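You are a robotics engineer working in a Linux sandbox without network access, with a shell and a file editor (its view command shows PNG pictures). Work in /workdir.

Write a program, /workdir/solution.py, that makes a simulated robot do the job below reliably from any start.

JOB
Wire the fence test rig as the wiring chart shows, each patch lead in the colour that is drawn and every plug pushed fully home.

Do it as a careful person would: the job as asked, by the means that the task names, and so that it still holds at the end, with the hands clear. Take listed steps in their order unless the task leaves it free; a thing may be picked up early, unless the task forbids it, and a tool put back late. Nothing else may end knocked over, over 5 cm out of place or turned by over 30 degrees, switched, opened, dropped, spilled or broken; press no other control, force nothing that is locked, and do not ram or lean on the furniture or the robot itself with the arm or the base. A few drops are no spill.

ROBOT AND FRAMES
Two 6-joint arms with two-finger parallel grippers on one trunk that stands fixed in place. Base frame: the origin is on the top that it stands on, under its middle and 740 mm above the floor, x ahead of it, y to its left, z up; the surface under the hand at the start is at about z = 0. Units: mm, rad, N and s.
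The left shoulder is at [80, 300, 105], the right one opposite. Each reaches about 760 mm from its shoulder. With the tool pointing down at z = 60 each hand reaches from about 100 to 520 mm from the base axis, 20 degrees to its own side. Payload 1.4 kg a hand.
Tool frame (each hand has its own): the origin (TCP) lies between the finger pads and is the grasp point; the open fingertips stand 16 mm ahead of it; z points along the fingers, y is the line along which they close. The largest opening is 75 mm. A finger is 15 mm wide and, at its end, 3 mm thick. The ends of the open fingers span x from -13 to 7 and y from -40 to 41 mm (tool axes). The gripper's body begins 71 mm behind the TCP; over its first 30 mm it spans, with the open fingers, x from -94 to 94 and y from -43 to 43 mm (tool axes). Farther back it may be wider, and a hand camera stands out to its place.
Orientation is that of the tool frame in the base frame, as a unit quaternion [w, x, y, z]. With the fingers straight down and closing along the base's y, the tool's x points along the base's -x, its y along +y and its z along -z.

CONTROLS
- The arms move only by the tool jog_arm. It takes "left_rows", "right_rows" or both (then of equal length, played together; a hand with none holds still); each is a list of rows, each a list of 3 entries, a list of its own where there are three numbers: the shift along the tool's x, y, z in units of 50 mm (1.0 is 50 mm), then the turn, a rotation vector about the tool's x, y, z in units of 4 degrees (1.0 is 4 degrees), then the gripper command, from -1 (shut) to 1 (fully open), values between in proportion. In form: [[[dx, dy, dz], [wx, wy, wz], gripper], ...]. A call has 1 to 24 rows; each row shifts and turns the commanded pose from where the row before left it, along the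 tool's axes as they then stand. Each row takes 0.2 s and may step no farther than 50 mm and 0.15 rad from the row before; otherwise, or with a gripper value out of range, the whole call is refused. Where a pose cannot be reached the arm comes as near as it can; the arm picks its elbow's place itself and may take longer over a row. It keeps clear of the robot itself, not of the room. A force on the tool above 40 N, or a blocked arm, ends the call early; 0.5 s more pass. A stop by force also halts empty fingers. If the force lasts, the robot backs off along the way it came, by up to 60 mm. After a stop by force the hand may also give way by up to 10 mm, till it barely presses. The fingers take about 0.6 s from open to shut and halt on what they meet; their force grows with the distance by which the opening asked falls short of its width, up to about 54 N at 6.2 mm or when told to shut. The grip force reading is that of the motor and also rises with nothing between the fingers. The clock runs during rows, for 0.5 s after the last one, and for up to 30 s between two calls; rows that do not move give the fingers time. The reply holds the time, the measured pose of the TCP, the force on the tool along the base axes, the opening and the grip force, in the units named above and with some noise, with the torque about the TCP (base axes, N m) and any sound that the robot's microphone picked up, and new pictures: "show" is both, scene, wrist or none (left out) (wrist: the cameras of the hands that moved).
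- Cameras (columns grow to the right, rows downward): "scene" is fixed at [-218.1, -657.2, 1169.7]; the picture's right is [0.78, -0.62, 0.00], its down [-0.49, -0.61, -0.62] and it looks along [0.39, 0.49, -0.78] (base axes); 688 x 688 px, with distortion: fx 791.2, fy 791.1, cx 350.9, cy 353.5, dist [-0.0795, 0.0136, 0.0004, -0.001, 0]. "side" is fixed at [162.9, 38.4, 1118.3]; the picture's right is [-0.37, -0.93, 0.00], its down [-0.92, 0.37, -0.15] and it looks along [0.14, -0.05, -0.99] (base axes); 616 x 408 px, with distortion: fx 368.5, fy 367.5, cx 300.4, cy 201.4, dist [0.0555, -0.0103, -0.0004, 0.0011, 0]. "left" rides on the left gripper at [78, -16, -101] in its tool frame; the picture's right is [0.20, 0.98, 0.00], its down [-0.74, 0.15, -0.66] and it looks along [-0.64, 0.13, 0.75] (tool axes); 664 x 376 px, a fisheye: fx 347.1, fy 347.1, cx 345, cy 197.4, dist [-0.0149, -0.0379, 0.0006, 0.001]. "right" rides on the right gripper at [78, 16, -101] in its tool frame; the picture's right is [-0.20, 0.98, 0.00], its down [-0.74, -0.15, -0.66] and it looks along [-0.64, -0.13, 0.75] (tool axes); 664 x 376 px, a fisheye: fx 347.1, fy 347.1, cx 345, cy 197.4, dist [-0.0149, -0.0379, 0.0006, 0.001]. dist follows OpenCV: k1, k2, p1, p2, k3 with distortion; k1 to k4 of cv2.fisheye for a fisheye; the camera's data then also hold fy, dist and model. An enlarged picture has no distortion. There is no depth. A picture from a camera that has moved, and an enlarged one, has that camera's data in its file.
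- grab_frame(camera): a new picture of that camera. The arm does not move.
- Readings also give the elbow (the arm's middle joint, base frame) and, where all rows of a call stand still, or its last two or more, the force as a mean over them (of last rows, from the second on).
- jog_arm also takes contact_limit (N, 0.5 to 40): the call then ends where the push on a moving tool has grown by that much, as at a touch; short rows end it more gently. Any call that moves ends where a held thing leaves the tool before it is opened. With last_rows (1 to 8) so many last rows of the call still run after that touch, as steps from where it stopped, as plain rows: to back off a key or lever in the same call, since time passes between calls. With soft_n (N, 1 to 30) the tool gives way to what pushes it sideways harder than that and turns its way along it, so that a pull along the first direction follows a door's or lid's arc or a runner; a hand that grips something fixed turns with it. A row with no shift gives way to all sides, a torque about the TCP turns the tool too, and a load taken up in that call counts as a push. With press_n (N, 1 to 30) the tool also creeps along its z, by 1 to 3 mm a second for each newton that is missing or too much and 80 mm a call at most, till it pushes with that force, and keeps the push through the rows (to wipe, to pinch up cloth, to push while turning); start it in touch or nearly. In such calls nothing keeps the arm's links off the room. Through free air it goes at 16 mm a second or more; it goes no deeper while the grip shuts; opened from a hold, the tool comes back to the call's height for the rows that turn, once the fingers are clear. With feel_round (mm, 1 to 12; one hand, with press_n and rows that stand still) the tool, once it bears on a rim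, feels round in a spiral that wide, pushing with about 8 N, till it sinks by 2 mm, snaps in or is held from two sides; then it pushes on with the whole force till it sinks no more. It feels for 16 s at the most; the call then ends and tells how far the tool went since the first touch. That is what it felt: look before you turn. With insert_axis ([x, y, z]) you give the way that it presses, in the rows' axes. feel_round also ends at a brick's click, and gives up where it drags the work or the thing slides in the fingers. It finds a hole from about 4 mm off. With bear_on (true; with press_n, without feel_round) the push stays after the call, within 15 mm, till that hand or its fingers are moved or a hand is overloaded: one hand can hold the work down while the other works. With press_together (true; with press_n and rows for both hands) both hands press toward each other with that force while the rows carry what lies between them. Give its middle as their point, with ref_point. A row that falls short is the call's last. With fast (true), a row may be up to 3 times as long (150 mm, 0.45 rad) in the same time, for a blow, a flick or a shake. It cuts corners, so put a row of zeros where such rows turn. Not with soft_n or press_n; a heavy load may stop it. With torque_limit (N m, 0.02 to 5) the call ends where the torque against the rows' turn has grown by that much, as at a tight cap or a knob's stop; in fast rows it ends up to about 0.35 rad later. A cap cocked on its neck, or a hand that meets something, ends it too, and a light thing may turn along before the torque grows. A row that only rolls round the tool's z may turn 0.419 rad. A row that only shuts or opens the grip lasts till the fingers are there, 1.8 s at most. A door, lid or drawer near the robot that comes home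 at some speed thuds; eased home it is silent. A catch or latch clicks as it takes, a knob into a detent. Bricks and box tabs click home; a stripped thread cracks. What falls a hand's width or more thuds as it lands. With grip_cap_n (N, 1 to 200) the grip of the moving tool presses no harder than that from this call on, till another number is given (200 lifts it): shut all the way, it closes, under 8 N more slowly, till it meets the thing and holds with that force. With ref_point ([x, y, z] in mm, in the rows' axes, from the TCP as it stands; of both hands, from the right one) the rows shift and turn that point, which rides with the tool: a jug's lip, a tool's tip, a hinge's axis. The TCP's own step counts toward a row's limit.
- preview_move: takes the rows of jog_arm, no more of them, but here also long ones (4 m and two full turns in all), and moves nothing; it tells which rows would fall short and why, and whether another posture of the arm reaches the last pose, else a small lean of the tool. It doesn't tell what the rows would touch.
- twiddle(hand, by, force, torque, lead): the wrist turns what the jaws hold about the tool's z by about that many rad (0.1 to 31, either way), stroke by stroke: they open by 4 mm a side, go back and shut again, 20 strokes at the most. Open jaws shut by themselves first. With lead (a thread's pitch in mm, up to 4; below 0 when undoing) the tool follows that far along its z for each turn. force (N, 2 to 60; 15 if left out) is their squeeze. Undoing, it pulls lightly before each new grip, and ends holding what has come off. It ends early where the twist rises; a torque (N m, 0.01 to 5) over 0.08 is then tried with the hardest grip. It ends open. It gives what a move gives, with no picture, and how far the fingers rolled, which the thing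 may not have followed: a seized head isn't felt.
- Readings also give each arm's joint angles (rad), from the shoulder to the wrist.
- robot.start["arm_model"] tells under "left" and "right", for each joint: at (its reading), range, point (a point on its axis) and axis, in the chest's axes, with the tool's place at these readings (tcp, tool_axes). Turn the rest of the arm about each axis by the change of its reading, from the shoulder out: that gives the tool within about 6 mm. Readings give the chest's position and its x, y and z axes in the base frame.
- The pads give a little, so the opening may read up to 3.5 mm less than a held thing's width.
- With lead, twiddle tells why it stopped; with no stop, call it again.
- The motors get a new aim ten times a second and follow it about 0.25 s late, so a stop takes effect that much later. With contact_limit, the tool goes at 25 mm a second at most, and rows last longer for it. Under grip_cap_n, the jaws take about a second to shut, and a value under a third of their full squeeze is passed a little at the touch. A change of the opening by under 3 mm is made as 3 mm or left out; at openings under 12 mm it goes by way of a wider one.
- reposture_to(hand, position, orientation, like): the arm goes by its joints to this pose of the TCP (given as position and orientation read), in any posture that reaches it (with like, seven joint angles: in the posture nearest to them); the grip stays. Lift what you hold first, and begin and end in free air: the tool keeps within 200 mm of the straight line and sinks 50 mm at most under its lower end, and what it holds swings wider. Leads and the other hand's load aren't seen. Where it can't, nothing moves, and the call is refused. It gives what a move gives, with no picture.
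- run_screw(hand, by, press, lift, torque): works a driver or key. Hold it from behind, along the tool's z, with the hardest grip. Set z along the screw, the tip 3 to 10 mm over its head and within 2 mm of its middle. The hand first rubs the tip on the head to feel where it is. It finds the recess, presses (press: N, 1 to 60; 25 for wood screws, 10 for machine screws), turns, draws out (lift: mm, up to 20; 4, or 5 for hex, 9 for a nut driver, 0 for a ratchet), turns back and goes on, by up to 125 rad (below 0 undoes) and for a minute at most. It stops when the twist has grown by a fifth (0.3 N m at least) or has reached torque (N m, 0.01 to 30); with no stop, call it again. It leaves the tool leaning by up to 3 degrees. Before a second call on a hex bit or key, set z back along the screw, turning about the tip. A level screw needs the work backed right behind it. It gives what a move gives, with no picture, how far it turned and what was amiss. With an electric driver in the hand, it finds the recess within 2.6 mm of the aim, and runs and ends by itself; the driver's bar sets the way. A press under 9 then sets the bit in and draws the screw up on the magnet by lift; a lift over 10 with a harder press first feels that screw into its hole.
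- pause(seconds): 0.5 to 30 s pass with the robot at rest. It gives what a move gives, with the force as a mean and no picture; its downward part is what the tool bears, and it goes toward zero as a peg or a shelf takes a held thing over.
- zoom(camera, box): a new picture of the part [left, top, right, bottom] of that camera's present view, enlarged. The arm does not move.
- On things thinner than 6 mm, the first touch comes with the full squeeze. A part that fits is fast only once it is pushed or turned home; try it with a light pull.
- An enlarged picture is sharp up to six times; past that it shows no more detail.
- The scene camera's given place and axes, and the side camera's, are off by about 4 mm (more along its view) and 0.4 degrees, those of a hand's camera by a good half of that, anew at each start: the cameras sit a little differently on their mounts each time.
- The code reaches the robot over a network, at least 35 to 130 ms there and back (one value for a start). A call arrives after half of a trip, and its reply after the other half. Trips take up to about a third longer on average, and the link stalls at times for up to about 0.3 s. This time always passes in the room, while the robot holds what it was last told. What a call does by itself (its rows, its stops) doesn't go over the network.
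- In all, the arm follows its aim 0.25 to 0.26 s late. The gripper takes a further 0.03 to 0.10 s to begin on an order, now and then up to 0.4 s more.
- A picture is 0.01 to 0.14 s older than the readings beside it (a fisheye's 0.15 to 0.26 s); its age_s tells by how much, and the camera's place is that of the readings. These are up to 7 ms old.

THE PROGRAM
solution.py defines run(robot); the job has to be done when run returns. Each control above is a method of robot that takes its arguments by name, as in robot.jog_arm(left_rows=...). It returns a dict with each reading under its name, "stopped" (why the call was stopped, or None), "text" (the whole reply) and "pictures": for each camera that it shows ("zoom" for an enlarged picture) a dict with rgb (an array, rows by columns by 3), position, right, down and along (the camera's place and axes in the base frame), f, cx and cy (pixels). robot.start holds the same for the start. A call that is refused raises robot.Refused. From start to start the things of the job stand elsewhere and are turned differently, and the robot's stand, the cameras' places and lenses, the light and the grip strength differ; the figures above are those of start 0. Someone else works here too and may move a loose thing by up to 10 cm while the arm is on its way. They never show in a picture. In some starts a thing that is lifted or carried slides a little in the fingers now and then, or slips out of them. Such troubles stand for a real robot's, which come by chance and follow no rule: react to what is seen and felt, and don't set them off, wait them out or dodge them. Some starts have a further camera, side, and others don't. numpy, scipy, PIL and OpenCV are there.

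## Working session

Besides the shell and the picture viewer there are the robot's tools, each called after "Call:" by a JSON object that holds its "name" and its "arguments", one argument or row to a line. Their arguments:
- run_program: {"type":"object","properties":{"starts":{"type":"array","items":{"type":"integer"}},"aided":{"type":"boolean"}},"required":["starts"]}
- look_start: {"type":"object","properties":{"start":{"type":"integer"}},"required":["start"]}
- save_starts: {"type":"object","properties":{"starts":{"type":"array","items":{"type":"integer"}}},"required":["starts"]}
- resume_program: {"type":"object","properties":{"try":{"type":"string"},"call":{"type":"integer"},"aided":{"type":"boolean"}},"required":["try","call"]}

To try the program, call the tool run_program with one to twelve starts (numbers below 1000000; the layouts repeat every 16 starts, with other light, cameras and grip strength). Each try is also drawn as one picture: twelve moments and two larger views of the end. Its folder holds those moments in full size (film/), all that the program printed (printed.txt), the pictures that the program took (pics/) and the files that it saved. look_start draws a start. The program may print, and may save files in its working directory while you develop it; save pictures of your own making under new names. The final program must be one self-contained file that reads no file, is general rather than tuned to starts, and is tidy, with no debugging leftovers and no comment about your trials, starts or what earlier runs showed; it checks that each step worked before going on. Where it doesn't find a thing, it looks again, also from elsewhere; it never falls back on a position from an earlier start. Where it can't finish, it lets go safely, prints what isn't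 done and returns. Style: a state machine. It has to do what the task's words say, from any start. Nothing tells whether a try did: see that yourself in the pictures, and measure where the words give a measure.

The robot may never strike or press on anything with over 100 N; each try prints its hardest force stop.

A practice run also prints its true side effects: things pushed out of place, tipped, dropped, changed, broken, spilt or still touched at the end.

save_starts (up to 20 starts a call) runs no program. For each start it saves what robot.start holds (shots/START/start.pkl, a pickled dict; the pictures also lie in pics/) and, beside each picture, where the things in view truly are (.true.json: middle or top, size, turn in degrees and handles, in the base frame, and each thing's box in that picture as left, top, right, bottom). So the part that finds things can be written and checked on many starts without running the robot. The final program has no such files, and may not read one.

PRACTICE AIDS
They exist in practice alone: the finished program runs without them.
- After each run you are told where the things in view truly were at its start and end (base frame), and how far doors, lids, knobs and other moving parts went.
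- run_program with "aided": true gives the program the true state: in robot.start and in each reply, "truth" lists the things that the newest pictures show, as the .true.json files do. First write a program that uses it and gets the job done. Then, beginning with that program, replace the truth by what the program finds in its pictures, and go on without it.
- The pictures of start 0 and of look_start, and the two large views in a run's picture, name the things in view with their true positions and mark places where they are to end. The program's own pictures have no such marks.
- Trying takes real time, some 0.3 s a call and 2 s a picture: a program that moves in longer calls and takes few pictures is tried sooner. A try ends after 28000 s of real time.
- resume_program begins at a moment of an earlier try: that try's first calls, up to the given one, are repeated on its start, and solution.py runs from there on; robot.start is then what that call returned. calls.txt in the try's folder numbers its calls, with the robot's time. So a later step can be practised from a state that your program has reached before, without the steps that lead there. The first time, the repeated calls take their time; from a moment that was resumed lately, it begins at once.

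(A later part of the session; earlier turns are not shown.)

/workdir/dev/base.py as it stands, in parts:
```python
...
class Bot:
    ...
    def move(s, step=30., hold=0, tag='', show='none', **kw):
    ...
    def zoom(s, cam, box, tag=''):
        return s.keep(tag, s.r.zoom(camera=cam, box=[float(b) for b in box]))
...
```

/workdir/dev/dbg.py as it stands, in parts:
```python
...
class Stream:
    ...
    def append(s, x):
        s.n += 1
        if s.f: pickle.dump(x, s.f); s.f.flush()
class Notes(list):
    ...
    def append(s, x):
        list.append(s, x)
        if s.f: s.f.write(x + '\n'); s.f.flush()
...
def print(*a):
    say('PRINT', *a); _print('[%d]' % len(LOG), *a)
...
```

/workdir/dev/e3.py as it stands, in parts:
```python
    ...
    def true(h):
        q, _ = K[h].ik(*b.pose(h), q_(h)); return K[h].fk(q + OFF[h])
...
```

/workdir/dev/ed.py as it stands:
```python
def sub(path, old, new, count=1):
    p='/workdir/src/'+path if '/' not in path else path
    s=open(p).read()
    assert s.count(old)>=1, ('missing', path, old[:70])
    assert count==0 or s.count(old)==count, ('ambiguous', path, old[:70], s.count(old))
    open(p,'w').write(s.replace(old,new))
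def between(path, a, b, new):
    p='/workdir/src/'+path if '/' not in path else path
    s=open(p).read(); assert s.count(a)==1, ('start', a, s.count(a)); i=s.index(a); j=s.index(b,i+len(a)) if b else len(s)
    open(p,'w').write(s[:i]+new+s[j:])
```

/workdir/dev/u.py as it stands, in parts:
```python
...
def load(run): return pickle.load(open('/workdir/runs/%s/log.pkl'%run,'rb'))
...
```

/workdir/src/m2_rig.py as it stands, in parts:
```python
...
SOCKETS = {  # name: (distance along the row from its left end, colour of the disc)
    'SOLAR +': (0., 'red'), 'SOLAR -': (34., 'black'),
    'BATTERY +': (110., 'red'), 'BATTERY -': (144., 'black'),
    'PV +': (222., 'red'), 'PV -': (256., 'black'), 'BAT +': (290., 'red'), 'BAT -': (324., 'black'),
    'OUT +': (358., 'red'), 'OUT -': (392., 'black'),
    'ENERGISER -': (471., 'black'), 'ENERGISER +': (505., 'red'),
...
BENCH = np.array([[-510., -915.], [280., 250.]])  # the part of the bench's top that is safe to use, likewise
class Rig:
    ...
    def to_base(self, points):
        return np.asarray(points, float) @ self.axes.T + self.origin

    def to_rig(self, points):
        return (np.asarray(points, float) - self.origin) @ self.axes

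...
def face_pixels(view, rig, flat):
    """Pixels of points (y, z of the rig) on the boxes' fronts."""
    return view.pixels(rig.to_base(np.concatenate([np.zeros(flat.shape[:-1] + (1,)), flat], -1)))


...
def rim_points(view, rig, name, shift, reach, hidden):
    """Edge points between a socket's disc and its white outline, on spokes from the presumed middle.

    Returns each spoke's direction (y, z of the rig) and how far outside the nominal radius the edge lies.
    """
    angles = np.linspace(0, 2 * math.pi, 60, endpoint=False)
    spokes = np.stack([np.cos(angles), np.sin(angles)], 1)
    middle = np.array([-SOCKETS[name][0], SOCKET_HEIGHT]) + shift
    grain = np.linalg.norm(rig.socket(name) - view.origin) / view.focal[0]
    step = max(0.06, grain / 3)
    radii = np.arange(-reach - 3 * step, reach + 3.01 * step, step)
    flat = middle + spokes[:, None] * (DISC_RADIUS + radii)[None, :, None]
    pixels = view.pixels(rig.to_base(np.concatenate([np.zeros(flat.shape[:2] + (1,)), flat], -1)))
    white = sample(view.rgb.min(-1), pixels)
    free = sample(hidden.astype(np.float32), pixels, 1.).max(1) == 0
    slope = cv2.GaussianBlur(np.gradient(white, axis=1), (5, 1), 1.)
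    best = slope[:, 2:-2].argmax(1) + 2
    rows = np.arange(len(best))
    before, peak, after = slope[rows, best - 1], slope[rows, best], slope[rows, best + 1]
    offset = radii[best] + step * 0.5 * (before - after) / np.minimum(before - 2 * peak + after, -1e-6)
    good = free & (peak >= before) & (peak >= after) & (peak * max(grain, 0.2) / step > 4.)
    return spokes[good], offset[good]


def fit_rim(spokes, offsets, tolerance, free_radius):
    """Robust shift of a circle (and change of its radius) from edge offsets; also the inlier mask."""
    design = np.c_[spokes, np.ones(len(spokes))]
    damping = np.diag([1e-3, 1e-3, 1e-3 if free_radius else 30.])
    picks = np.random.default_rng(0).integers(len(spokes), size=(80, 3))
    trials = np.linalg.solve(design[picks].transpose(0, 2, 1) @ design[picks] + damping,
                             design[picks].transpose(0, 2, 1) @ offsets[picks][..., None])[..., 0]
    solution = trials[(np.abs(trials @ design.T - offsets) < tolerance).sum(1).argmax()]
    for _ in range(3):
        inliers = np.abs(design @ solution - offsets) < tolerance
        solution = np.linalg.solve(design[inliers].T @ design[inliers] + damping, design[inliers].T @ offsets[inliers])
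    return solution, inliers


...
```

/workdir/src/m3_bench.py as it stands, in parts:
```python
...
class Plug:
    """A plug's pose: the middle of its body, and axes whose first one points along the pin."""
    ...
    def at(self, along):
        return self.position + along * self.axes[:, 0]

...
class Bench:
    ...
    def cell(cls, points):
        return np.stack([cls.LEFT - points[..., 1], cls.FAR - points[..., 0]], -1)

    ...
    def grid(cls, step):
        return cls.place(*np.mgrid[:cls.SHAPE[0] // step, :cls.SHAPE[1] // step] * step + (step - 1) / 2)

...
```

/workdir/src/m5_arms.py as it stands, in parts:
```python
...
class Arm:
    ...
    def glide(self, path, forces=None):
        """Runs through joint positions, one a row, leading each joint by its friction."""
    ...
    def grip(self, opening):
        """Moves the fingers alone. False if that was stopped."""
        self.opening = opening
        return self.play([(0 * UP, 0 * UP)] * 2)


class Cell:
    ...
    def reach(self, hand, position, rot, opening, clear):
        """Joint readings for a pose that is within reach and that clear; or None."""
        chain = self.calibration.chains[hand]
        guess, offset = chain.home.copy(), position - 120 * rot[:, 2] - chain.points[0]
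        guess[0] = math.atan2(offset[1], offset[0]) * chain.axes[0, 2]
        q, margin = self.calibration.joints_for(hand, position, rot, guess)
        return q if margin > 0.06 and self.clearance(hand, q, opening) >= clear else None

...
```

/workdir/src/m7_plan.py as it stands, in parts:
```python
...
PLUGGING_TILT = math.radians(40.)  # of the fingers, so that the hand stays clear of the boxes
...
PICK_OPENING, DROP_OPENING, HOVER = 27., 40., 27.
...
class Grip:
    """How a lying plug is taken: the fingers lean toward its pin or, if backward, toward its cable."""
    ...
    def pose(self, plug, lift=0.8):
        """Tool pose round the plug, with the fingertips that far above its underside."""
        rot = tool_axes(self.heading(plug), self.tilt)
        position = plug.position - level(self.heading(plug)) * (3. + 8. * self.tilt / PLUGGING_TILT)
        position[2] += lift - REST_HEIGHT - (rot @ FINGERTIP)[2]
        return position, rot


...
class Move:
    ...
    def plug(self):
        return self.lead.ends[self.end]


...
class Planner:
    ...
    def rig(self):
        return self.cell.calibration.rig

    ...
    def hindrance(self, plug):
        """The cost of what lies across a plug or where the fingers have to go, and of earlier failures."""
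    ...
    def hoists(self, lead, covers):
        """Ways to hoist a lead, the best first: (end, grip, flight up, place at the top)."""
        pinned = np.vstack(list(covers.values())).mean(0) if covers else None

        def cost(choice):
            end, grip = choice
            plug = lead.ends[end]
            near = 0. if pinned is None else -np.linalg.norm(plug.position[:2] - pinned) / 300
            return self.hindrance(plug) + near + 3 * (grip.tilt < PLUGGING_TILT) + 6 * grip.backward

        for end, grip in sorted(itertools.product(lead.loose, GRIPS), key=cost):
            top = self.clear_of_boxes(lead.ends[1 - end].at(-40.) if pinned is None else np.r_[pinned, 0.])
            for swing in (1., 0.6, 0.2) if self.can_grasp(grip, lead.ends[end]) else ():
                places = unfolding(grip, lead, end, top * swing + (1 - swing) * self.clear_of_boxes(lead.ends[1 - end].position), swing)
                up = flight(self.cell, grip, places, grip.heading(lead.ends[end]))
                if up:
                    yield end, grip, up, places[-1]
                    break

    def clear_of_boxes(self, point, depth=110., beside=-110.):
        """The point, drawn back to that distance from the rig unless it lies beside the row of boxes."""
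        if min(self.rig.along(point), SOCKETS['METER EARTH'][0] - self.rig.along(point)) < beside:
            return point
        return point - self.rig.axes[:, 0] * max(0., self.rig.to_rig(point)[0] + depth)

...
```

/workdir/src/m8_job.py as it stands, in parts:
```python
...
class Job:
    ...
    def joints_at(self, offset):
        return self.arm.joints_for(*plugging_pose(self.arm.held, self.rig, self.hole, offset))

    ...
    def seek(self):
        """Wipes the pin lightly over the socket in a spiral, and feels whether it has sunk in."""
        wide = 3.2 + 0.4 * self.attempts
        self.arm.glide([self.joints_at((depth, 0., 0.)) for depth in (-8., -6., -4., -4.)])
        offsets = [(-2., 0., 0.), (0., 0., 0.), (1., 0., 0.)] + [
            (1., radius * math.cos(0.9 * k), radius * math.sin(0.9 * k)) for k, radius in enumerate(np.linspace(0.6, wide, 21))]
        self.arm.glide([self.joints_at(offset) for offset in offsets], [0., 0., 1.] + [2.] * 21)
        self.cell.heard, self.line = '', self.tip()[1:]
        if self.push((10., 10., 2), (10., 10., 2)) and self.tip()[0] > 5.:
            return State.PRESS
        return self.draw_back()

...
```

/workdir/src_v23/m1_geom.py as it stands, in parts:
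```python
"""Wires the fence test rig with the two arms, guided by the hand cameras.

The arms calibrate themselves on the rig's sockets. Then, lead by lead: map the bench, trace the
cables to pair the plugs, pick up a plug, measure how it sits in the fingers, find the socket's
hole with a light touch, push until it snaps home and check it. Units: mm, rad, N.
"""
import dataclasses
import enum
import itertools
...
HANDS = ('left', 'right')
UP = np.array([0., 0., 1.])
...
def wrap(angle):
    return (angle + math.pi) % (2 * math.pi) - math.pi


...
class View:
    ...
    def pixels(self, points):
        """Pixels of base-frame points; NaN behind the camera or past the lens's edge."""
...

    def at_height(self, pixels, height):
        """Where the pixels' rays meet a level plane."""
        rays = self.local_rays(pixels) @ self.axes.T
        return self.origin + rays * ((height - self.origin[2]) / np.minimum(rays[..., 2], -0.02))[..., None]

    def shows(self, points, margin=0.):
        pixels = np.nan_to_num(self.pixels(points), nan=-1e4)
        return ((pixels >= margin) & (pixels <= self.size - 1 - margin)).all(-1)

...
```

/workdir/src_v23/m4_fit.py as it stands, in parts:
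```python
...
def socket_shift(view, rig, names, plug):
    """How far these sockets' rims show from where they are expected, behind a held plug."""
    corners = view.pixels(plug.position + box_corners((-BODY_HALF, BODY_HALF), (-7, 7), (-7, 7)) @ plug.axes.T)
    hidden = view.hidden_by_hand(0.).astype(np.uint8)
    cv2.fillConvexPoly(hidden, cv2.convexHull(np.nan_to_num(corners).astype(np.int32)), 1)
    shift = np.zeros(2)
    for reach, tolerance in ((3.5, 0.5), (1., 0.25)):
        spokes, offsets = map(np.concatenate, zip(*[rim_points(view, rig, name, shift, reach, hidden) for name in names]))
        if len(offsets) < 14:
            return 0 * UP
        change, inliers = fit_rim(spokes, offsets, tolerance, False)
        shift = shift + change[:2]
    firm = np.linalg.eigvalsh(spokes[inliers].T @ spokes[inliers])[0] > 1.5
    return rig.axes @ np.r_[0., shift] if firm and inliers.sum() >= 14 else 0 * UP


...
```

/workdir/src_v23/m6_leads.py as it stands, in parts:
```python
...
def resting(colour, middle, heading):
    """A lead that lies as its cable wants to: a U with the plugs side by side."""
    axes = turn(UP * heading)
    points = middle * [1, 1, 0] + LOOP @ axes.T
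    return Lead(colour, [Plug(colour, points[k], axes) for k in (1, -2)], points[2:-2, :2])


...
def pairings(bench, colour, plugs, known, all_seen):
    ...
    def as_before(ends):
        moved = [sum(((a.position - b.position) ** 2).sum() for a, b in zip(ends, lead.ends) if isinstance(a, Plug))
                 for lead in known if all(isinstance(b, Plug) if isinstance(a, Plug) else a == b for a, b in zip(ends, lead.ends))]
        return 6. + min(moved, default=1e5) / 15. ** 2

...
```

```bash
cd /workdir; cat dev/ed.py; cat src/m*.py > /tmp/all.py; awk 'length>120 {print FILENAME": "FNR": "length}' src/m*.py | wc -l; cat > dev/lint.py <<'E'
import ast, re, collections
src = open('/tmp/all.py').read(); tree = ast.parse(src)
for f in ast.walk(tree):
    if isinstance(f, ast.FunctionDef):
        loads = {n.id for n in ast.walk(f) if isinstance(n, ast.Name) and isinstance(n.ctx, ast.Load)}
        stores = {n.id for n in ast.walk(f) if isinstance(n, ast.Name) and isinstance(n.ctx, ast.Store)} | {a.arg for a in f.args.args}
        un = stores - loads - {'_', 'self', 'cls'}
        if un: print('unused in', f.name, un)
names = collections.Counter(re.findall(r'\b[A-Za-z_]\w*\b', src))
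for n in ast.walk(tree):
    if isinstance(n, (ast.FunctionDef, ast.ClassDef)) and names[n.name] < 2: print('never used', n.name)
    if isinstance(n, ast.Name) and isinstance(n.ctx, ast.Store) and names[n.id] < 2: print('never used', n.id)
    if isinstance(n, ast.Attribute) and isinstance(n.ctx, ast.Store):
        if not any(isinstance(m, ast.Attribute) and m.attr == n.attr and isinstance(m.ctx, ast.Load) for m in ast.walk(tree)): print('attr never read', n.attr)
E
python dev/lint.py; awk 'length>120 {print FILENAME":"FNR": "$0}' src/m*.py
```

```text
def sub(path, old, new, count=1):
    p='/workdir/src/'+path if '/' not in path else path
    s=open(p).read()
    assert s.count(old)>=1, ('missing', path, old[:70])
    assert count==0 or s.count(old)==count, ('ambiguous', path, old[:70], s.count(old))
    open(p,'w').write(s.replace(old,new))
def between(path, a, b, new):
    p='/workdir/src/'+path if '/' not in path else path
    s=open(p).read(); assert s.count(a)==1, ('start', a, s.count(a)); i=s.index(a); j=s.index(b,i+len(a)) if b else len(s)
    open(p,'w').write(s[:i]+new+s[j:])
19
never used at_height
never used survey
never used inspect
never used grasp
never used seek
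never used press
never used release
never used reseat
never used relay
never used lay_down
never used tug
never used recover
src/m3_bench.py:78:         depth, along = calibration.rig.to_rig(self.grid(self.COARSE))[..., 0], calibration.rig.along(self.grid(self.COARSE))
src/m3_bench.py:96:         return (along > -BENCH[1, 1]) & (along < -BENCH[0, 1]) & (depth < np.where((along < -30) | (along > 715), BENCH[1, 0], -2))
src/m4_fit.py:123:         at, ahead = [view.pixels(position + points @ axes.T) for points in (np.vstack([places, core]), places + directions)]
src/m4_fit.py:126:         columns, rows = np.clip(np.nan_to_num(at) // step + reach + 1, 0, np.array(windows.shape[2:0:-1]) - 1).astype(int).T
src/m4_fit.py:182:         spokes, offsets = map(np.concatenate, zip(*[rim_points(view, rig, name, shift, reach, hidden) for name in names]))
src/m5_arms.py:239:             picture = self.robot.zoom(camera=arm.hand, box=np.r_[middle - half, middle + half].tolist())['pictures']['zoom']
src/m6_leads.py:26:     (28., 25.), (0., 25.), (-25., 26.), (-55., 28.), (-85., 31.), (-115., 34.), (-145., 32.), (-170., 22.), (-183., 7.)])
src/m6_leads.py:50:                  for lead in known if all(isinstance(b, Plug) if isinstance(a, Plug) else a == b for a, b in zip(ends, lead.ends))]
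src/m7_plan.py:30: GRIPS = [Grip(hand, tilt, backward) for backward in (False, True) for tilt in (PLUGGING_TILT, 0.35, 0.) for hand in HANDS]
src/m7_plan.py:207:             self.graspable[key] = all(self.cell.reach(grip.hand, position + UP * rise, rot, PICK_OPENING, 3.) is not None
src/m7_plan.py:236:         if rig.to_rig(position)[0] > -75 and any(abs(SOCKETS[name][0] - rig.along(position)) < 50 for name in self.cell.filled):
src/m7_plan.py:297:                 places = unfolding(grip, lead, end, top * swing + (1 - swing) * self.clear_of_boxes(lead.ends[1 - end].position), swing)
src/m7_plan.py:405:         return [(costs[k], resting(lead.colour, middles[k], headings[k])) for k in np.flatnonzero(costs < costs.min() + 3.5)]
src/m7_plan.py:408:         """Ways to finish one more wire, the cheapest first: (lead, wire, how it lies then, first end, leads to move)."""
src/m7_plan.py:430:                 cost += self.hindrance(lead.ends[end]) + (0.5 * self.hindrance(lead.ends[1 - end]) if lead in fresh else -20.)
src/m8_job.py:238:         arm.held = Plug(lying.colour, lying.position * [1, 0, 1], np.array([pin, [0, 1, 0], np.cross(pin, [0, 1, 0])]).T)
src/m8_job.py:274:         names = sorted(SOCKETS, key=lambda other: (abs(SOCKETS[other][0] - SOCKETS[name][0]), other in self.cell.filled))[:2]
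src/m8_job.py:296:             (1., radius * math.cos(0.9 * k), radius * math.sin(0.9 * k)) for k, radius in enumerate(np.linspace(0.6, wide, 21))]
src/m8_job.py:435:         spots = self.planner.spots(self.rig.along(arm.pose[0]), self.rig.heading + 0.7 * wrap(move.plug.heading - self.rig.heading))
```

```bash
cd /workdir; grep -n "at_height" dev/*.py | head -3; cat > /tmp/e.py <<'E'
exec(open('/workdir/dev/ed.py').read())
between('m1_geom.py', '    def at_height(self', '    def shows(', '')
sub('m3_bench.py', """        depth, along = calibration.rig.to_rig(self.grid(self.COARSE))[..., 0], calibration.rig.along(self.grid(self.COARSE))
""", """        grid = self.grid(self.COARSE)
        depth, along = calibration.rig.to_rig(grid)[..., 0], calibration.rig.along(grid)
""")
sub('m3_bench.py', """        return (along > -BENCH[1, 1]) & (along < -BENCH[0, 1]) & (depth < np.where((along < -30) | (along > 715), BENCH[1, 0], -2))
""", """        beside = (along < -30) | (along > 715)
        return (along > -BENCH[1, 1]) & (along < -BENCH[0, 1]) & (depth < np.where(beside, BENCH[1, 0], -2))
""")
sub('m4_fit.py', """        at, ahead = [view.pixels(position + points @ axes.T) for points in (np.vstack([places, core]), places + directions)]
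        way = ahead - at[:len(places)]
""", """        at = view.pixels(position + np.vstack([places, core]) @ axes.T)
        way = view.pixels(position + (places + directions) @ axes.T) - at[:len(places)]
""")
sub('m4_fit.py', """        columns, rows = np.clip(np.nan_to_num(at) // step + reach + 1, 0, np.array(windows.shape[2:0:-1]) - 1).astype(int).T
""", """        cells = np.nan_to_num(at) // step + reach + 1
        columns, rows = np.clip(cells, 0, np.array(windows.shape[2:0:-1]) - 1).astype(int).T
""")
sub('m4_fit.py', """        spokes, offsets = map(np.concatenate, zip(*[rim_points(view, rig, name, shift, reach, hidden) for name in names]))
""", """        rims = [rim_points(view, rig, name, shift, reach, hidden) for name in names]
        spokes, offsets = map(np.concatenate, zip(*rims))
""")
sub('m4_fit.py', "fit_rim(spokes, offsets, tolerance, False)", "fit_rim(spokes, offsets, tolerance)")
sub('m2_rig.py', '''def fit_rim(spokes, offsets, tolerance, free_radius):
    """Robust shift of a circle (and change of its radius) from edge offsets; also the inlier mask."""''', '''def fit_rim(spokes, offsets, tolerance):
    """Robust shift of a circle (and slight change of its radius) from edge offsets; also the inlier mask."""''')
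sub('m2_rig.py', "np.diag([1e-3, 1e-3, 1e-3 if free_radius else 30.])", "np.diag([1e-3, 1e-3, 30.])")
sub('m2_rig.py', """    pixels = view.pixels(rig.to_base(np.concatenate([np.zeros(flat.shape[:2] + (1,)), flat], -1)))
""", """    pixels = face_pixels(view, rig, flat)
""")
sub('m5_arms.py', """            picture = self.robot.zoom(camera=arm.hand, box=np.r_[middle - half, middle + half].tolist())['pictures']['zoom']
""", """            box = np.r_[middle - half, middle + half].tolist()
            picture = self.robot.zoom(camera=arm.hand, box=box)['pictures']['zoom']
""")
sub('m6_leads.py', """    (28., 25.), (0., 25.), (-25., 26.), (-55., 28.), (-85., 31.), (-115., 34.), (-145., 32.), (-170., 22.), (-183., 7.)])
""", """    (28, 25), (0, 25), (-25, 26), (-55, 28), (-85, 31), (-115, 34), (-145, 32), (-170, 22), (-183, 7)], float)
""")
sub('m6_leads.py', """        moved = [sum(((a.position - b.position) ** 2).sum() for a, b in zip(ends, lead.ends) if isinstance(a, Plug))
                 for lead in known if all(isinstance(b, Plug) if isinstance(a, Plug) else a == b for a, b in zip(ends, lead.ends))]
""", """        moved = [sum(((a.position - b.position) ** 2).sum() for a, b in pairs if isinstance(a, Plug))
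                 for pairs in (list(zip(ends, lead.ends)) for lead in known)
                 if all(isinstance(b, Plug) if isinstance(a, Plug) else a == b for a, b in pairs)]
""")
sub('m7_plan.py', """GRIPS = [Grip(hand, tilt, backward) for backward in (False, True) for tilt in (PLUGGING_TILT, 0.35, 0.) for hand in HANDS]
""", """GRIPS = [Grip(hand, tilt, backward)
         for backward in (False, True) for tilt in (PLUGGING_TILT, 0.35, 0.) for hand in HANDS]
""")
sub('m7_plan.py', """            self.graspable[key] = all(self.cell.reach(grip.hand, position + UP * rise, rot, PICK_OPENING, 3.) is not None
                                      for rise in (0., HOVER))
""", """            self.graspable[key] = all(self.cell.reach(grip.hand, place, rot, PICK_OPENING, 3.) is not None
                                      for place in (position, position + HOVER * UP))
""")
sub('m7_plan.py', """        if rig.to_rig(position)[0] > -75 and any(abs(SOCKETS[name][0] - rig.along(position)) < 50 for name in self.cell.filled):
""", """        if rig.to_rig(position)[0] > -75 and any(abs(SOCKETS[name][0] - rig.along(position)) < 50
                                                 for name in self.cell.filled):
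""")
sub('m7_plan.py', """            top = self.clear_of_boxes(lead.ends[1 - end].at(-40.) if pinned is None else np.r_[pinned, 0.])
""", """            top = self.clear_of_boxes(lead.ends[1 - end].at(-40.) if pinned is None else np.r_[pinned, 0.])
            foot = self.clear_of_boxes(lead.ends[1 - end].position)
""")
sub('m7_plan.py', "top * swing + (1 - swing) * self.clear_of_boxes(lead.ends[1 - end].position), swing)", "swing * top + (1 - swing) * foot, swing)")
sub('m7_plan.py', """        return [(costs[k], resting(lead.colour, middles[k], headings[k])) for k in np.flatnonzero(costs < costs.min() + 3.5)]
""", """        return [(costs[k], resting(lead.colour, middles[k], headings[k]))
                for k in np.flatnonzero(costs < costs.min() + 3.5)]
""")
sub('m7_plan.py', '"""Ways to finish one more wire, the cheapest first: (lead, wire, how it lies then, first end, leads to move)."""', '"""Ways to finish one more wire, cheapest first: (lead, wire, how it lies then, first end, leads to move)."""')
sub('m7_plan.py', """                cost += self.hindrance(lead.ends[end]) + (0.5 * self.hindrance(lead.ends[1 - end]) if lead in fresh else -20.)
""", """                cost += self.hindrance(lead.ends[end])
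                cost += 0.5 * self.hindrance(lead.ends[1 - end]) if lead in fresh else -20.
""")
sub('m8_job.py', """        arm.held = Plug(lying.colour, lying.position * [1, 0, 1], np.array([pin, [0, 1, 0], np.cross(pin, [0, 1, 0])]).T)
""", """        squared = np.array([pin, [0, 1, 0], np.cross(pin, [0, 1, 0])]).T
        arm.held = Plug(lying.colour, lying.position * [1, 0, 1], squared)
""")
sub('m8_job.py', """        names = sorted(SOCKETS, key=lambda other: (abs(SOCKETS[other][0] - SOCKETS[name][0]), other in self.cell.filled))[:2]
""", """        names = sorted(SOCKETS, key=lambda each: abs(SOCKETS[each][0] - SOCKETS[name][0]) + (each in self.cell.filled))[:2]
""".replace("        names = sorted(SOCKETS, key=lambda each: abs(SOCKETS[each][0] - SOCKETS[name][0]) + (each in self.cell.filled))[:2]",
"""        gaps = {each: abs(SOCKETS[each][0] - SOCKETS[name][0]) + (each in self.cell.filled) for each in SOCKETS}
        names = sorted(gaps, key=gaps.get)[:2]"""))
sub('m8_job.py', """        offsets = [(-2., 0., 0.), (0., 0., 0.), (1., 0., 0.)] + [
            (1., radius * math.cos(0.9 * k), radius * math.sin(0.9 * k)) for k, radius in enumerate(np.linspace(0.6, wide, 21))]
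        self.arm.glide([self.joints_at(offset) for offset in offsets], [0., 0., 1.] + [2.] * 21)
""", """        spiral = [(1., radius * math.cos(0.9 * k), radius * math.sin(0.9 * k))
                  for k, radius in enumerate(np.linspace(0.6, wide, 21))]
        offsets = [(-2., 0., 0.), (0., 0., 0.), (1., 0., 0.)] + spiral
        self.arm.glide([self.joints_at(offset) for offset in offsets], [0., 0., 1.] + [2.] * len(spiral))
""")
sub('m8_job.py', """        spots = self.planner.spots(self.rig.along(arm.pose[0]), self.rig.heading + 0.7 * wrap(move.plug.heading - self.rig.heading))
""", """        heading = self.rig.heading + 0.7 * wrap(move.plug.heading - self.rig.heading)
        spots = self.planner.spots(self.rig.along(arm.pose[0]), heading)
""")
between('m1_geom.py', '"""Wires the fence', 'import dataclasses', '''"""Wires the fence test rig with the two arms, guided by the hand cameras.

The arms first calibrate themselves on the rig's sockets. Then, move by move: map the bench, trace
the cables to pair the plugs, and either lay a lead out of the way or plug one of its ends in. For
that the plug is picked up and measured in the fingers, its pin finds the hole with a light touch,
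and it is pushed until it snaps home. At the end every plug is looked at again. Units: mm, rad, N.
"""
''')
E
python /tmp/e.py; awk 'length>120 {print FILENAME":"FNR": "$0}' src/m*.py; cat src/m*.py > /tmp/all.py; python dev/lint.py | head -3; bash dev/mk.sh
```

```text
never used survey
never used inspect
never used grasp
2464 solution.py
```

```bash
cd /workdir; ls shots | tr '\n' ' '; ls shots/3 shots/3/pics; python - <<'E'
import json
d=json.load(open('/workdir/shots/3/pics/000_scene.true.json'))
print(type(d)); 
for t in (d if isinstance(d,list) else d.get('things',d)):
    print(str(t)[:260])
E
```

```text
0 1 10 11 12 13 14 15 2 3 4 5 6 7 8 9 shots/3:
pics
start.pkl

shots/3/pics:
000_left.json
000_left.png
000_left.true.json
000_right.json
000_right.png
000_right.true.json
000_scene.json
000_scene.png
000_scene.true.json
000_side.json
000_side.png
000_side.true.json
<class 'dict'>
{'name': 'red patch lead', 'centre': [259.0, 262.0, 3.0], 'corners': [[338.0, 300.0, 7.0], [192.0, 271.0, 2.0], [198.0, 232.0, 2.0], [346.0, 251.0, 7.0]], 'top_z': 7.0, 'box': [298, 459, 375, 505]}
{'name': 'red plug', 'centre': [361.0, 303.0, 7.0], 'size': [15.0, 15.0, 50.0], 'yaw': -81.0, 'tilt': 90, 'foot_top_z': [0.0, 15.0], 'box': [278, 463, 299, 475]}
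{'name': 'red plug', 'centre': [369.0, 254.0, 7.0], 'size': [15.0, 15.0, 50.0], 'yaw': -84.0, 'tilt': 90, 'foot_top_z': [-1.0, 15.0], 'box': [295, 450, 315, 462]}
{'name': 'black patch lead', 'centre': [384.0, 388.0, 3.0], 'corners': [[438.0, 457.0, 7.0], [320.0, 366.0, 2.0], [347.0, 333.0, 2.0], [467.0, 417.0, 7.0]], 'top_z': 7.0, 'box': [201, 471, 287, 500]}
{'name': 'black plug', 'centre': [456.0, 471.0, 7.0], 'size': [15.0, 15.0, 50.0], 'yaw': -54.0, 'tilt': 90, 'foot_top_z': [0.0, 15.0], 'box': [176, 482, 202, 492]}
{'name': 'black plug', 'centre': [485.0, 430.0, 7.0], 'size': [15.0, 15.0, 50.0], 'yaw': -54.0, 'tilt': 90, 'foot_top_z': [-1.0, 15.0], 'box': [184, 466, 209, 475]}
{'name': 'red patch lead', 'centre': [321.0, 67.0, 4.0], 'corners': [[261.0, 94.0, 6.0], [257.0, 51.0, 4.0], [406.0, 36.0, 7.0], [406.0, 86.0, 7.0]], 'top_z': 7.0, 'box': [350, 412, 415, 444]}
{'name': 'red plug', 'centre': [429.0, 86.0, 7.0], 'size': [15.0, 15.0, 50.0], 'yaw': -90.0, 'tilt': 90, 'foot_top_z': [-1.0, 15.0], 'box': [333, 403, 351, 414]}
{'name': 'red plug', 'centre': [429.0, 36.0, 7.0], 'size': [15.0, 15.0, 50.0], 'yaw': -90.0, 'tilt': 90, 'foot_top_z': [-1.0, 15.0]}
{'name': 'black patch lead', 'centre': [267.0, 187.0, 3.0], 'corners': [[208.0, 214.0, 2.0], [203.0, 167.0, 2.0], [348.0, 156.0, 7.0], [354.0, 207.0, 7.0]], 'top_z': 7.0, 'box': [326, 438, 373, 484]}
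{'name': 'black plug', 'centre': [376.0, 204.0, 7.0], 'size': [15.0, 15.0, 50.0], 'yaw': -97.0, 'tilt': 90, 'foot_top_z': [0.0, 15.0], 'box': [312, 436, 328, 450]}
{'name': 'black plug', 'centre': [371.0, 154.0, 7.0], 'size': [15.0, 15.0, 50.0], 'yaw': -94.0, 'tilt': 90, 'foot_top_z': [0.0, 15.0], 'box': [331, 427, 348, 440]}
{'name': 'red patch lead', 'centre': [179.0, -144.0, 3.0], 'corners': [[117.0, -116.0, 2.0], [115.0, -159.0, 2.0], [260.0, -179.0, 7.0], [266.0, -129.0, 7.0]], 'top_z': 7.0, 'box': [465, 388, 531, 430]}
{'name': 'red plug', 'centre': [289.0, -132.0, 7.0], 'size': [15.0, 15.0, 50.0], 'yaw': -97.0, 'tilt': 90, 'foot_top_z': [0.0, 15.0], 'box': [449, 386, 466, 398]}
{'name': 'red plug', 'centre': [283.0, -182.0, 7.0], 'size': [15.0, 15.0, 50.0], 'yaw': -97.0, 'tilt': 90, 'foot_top_z': [-1.0, 15.0], 'box': [465, 379, 482, 390]}
{'name': 'black patch lead', 'centre': [227.0, 63.0, 3.0], 'corners': [[169.0, 92.0, 2.0], [161.0, 49.0, 2.0], [309.0, 30.0, 7.0], [314.0, 80.0, 7.0]], 'top_z': 7.0, 'box': [402, 419, 453, 466]}
```

```bash
cd /workdir; python - <<'E'
import json, cv2, numpy as np
ims=[]
for s in range(16):
    d=json.load(open('/workdir/shots/%d/pics/000_scene.true.json'%s))
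    th=[t for t in d.get('things',d) if 'chart' in t['name']]
    if s<2: print(th)
    im=cv2.imread('/workdir/shots/%d/pics/000_scene.png'%s)
    if th and 'box' in th[0]:
        l,t,r,b=th[0]['box']; c=im[max(t-5,0):b+5,max(l-5,0):r+5]
    else: c=im[100:400,100:500]
    ims.append(cv2.resize(c,(450,400),interpolation=cv2.INTER_CUBIC))
cv2.imwrite('v/a.jpg',np.vstack([np.hstack(ims[k:k+4]) for k in range(0,16,4)]))
E
```

```text
[]
[]
```

View /workdir/v/a.jpg

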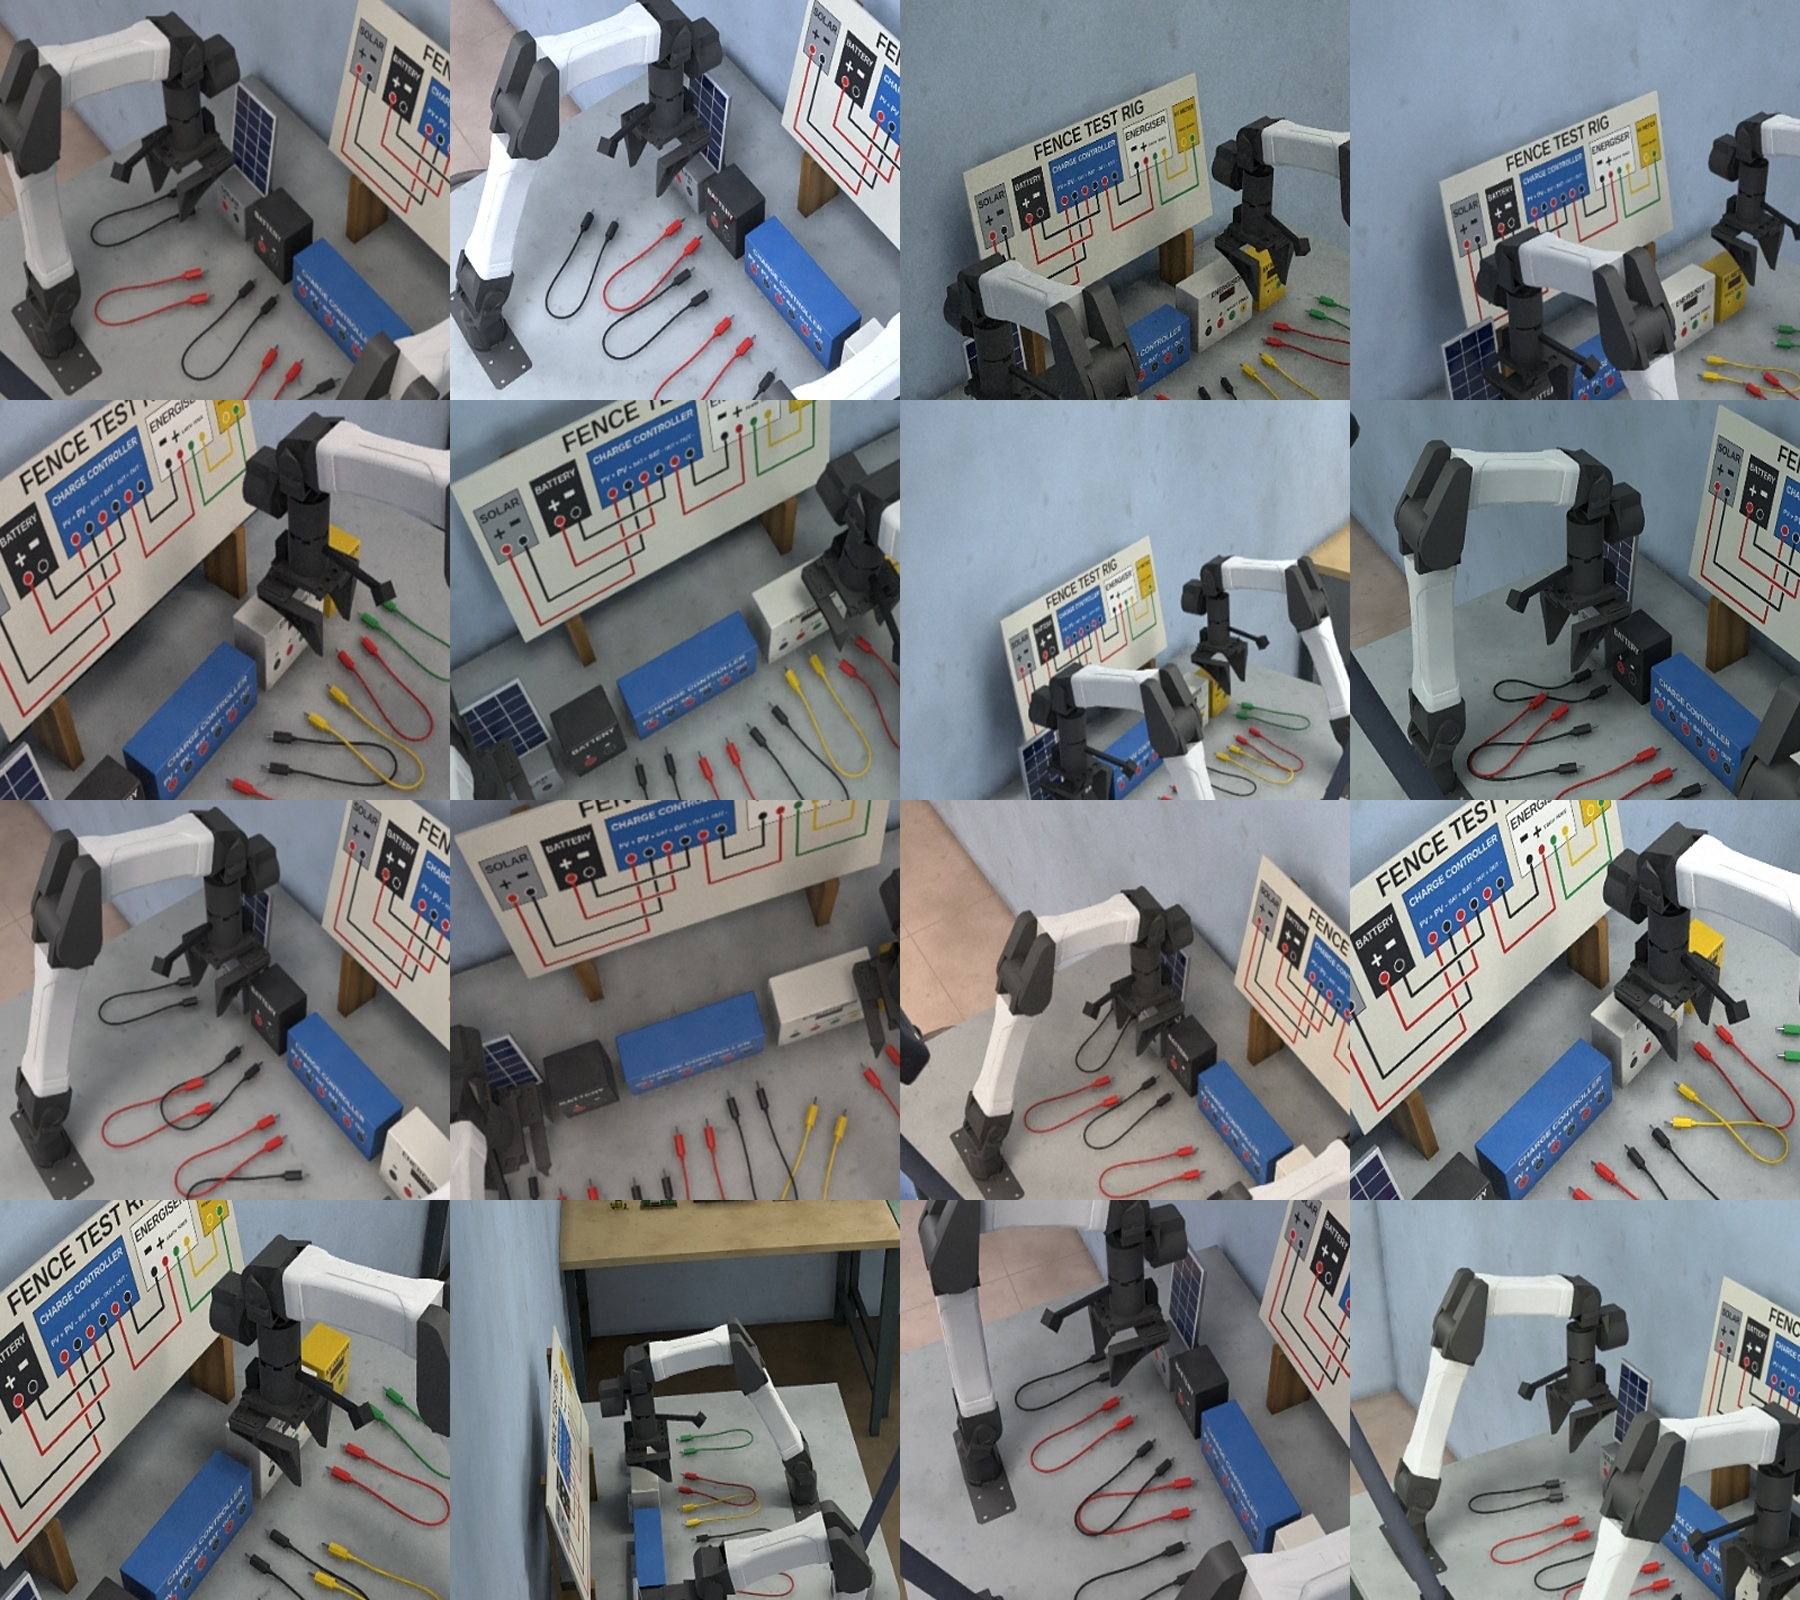

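```bash
cd /workdir; python - <<'E'
import json, cv2, numpy as np
ims=[]
for s in range(16):
    im=cv2.imread('/workdir/shots/%d/pics/000_scene.png'%s)
    cam=json.load(open('/workdir/shots/%d/pics/000_scene.json'%s))
    th=[]
    for c in ('scene','side','left','right'):
        try: d=json.load(open('/workdir/shots/%d/pics/000_%s.true.json'%(s,c)))
        except FileNotFoundError: continue
        th+=[t for t in d.get('things',d) if 'controller' in t['name']]
    t=th[0]; c=np.array(t.get('centre') or t.get('top'))
    if s==0: print(t, list(cam))
    yy,zz=np.meshgrid(np.linspace(330,-420,450),np.linspace(460,90,240))
    P=np.stack([c[0]+75+(zz-90)*0.1,c[1]+yy,zz],-1)-cam['position']
    L=P@np.array([cam['right'],cam['down'],cam['along']]).T
    K=np.array([[cam['f'],0,cam['cx']],[0,cam.get('fy',cam['f']),cam['cy']],[0,0,1]])
    px,_=cv2.projectPoints(L.reshape(-1,3),np.zeros(3),np.zeros(3),K,np.array(cam.get('dist',[0]*5),float))
    ims.append(cv2.remap(im,px.reshape(240,450,2).astype(np.float32),None,cv2.INTER_CUBIC))
cv2.imwrite('v/a.jpg',np.vstack([np.hstack(ims[k:k+4]) for k in range(0,16,4)]))
E
```

```text
Traceback (most recent call last):
  File "<stdin>", line 11, in <module>
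IndexError: list index out of range
```

View /workdir/v/a.jpg

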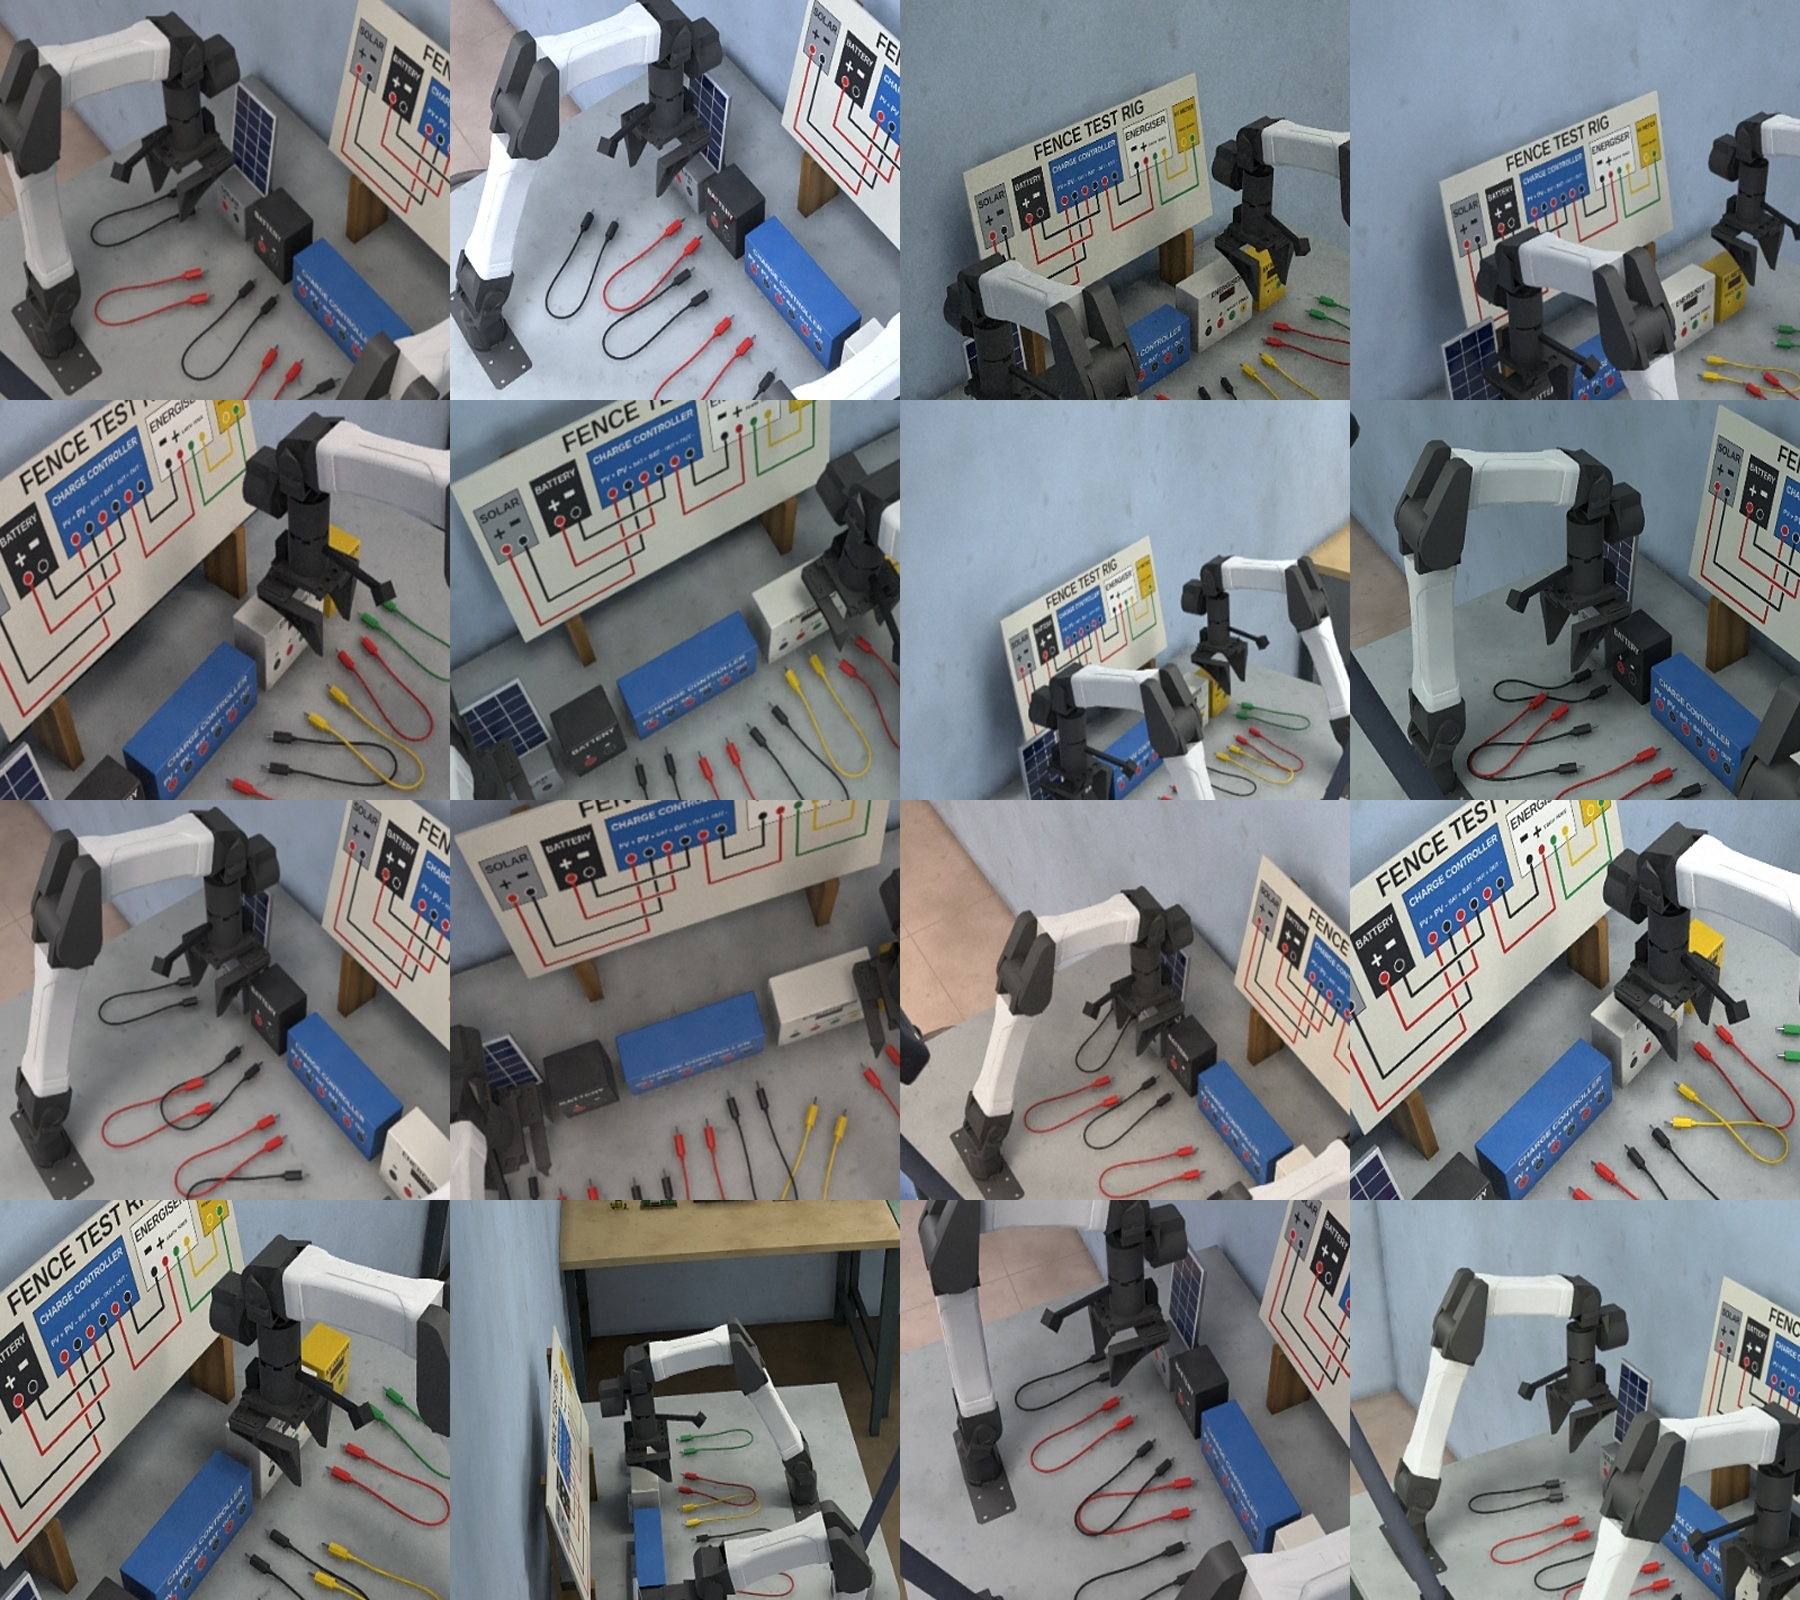

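```bash
cd /workdir; python - <<'E'
import json, cv2, numpy as np, glob, re
rig={}
for f in sorted(glob.glob('runs/*/notes.txt')):
    m=re.search(r'calibrate -> SURVEY.*?\[\s*([-\d.]+)\s+([-\d.]+)\s+([-\d.]+)\]',open(f).read())
    if m: rig[int(re.search(r'start(\d+)',f).group(1))%16]=[float(x) for x in m.groups()]
print(rig)
ims=[]
for s in range(16):
    im=cv2.imread('/workdir/shots/%d/pics/000_scene.png'%s)
    cam=json.load(open('/workdir/shots/%d/pics/000_scene.json'%s))
    x,y,h=rig.get(s,[470,340,0])
    yy,zz=np.meshgrid(np.linspace(50,-740,450),np.linspace(480,90,240))
    P=np.stack([x+115+(zz-90)*0.1,y+yy,zz],-1)-cam['position']
    L=P@np.array([cam['right'],cam['down'],cam['along']]).T
    K=np.array([[cam['f'],0,cam['cx']],[0,cam.get('fy',cam['f']),cam['cy']],[0,0,1]])
    px,_=cv2.projectPoints(L.reshape(-1,3),np.zeros(3),np.zeros(3),K,np.array(cam.get('dist',[0]*5),float))
    ims.append(cv2.remap(im,px.reshape(240,450,2).astype(np.float32),None,cv2.INTER_CUBIC))
cv2.imwrite('v/c.jpg',np.vstack([np.hstack(ims[k:k+4]) for k in range(0,16,4)]))
E
```

```text
{0: [430.3, 310.4, -0.4], 1: [448.5, 333.5, 3.5], 11: [449.0, 232.9, 3.1], 2: [476.0, 267.4, 0.8], 4: [461.9, 217.6, 1.1], 5: [479.3, 274.1, 1.9], 10: [472.2, 359.2, -0.3], 12: [480.5, 144.6, -2.3], 9: [480.7, 310.0, -0.8], 8: [470.5, 352.0, -1.3], 13: [421.5, 207.6, -0.8], 14: [414.4, 360.4, 0.1], 15: [475.7, 258.6, -0.6]}
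```

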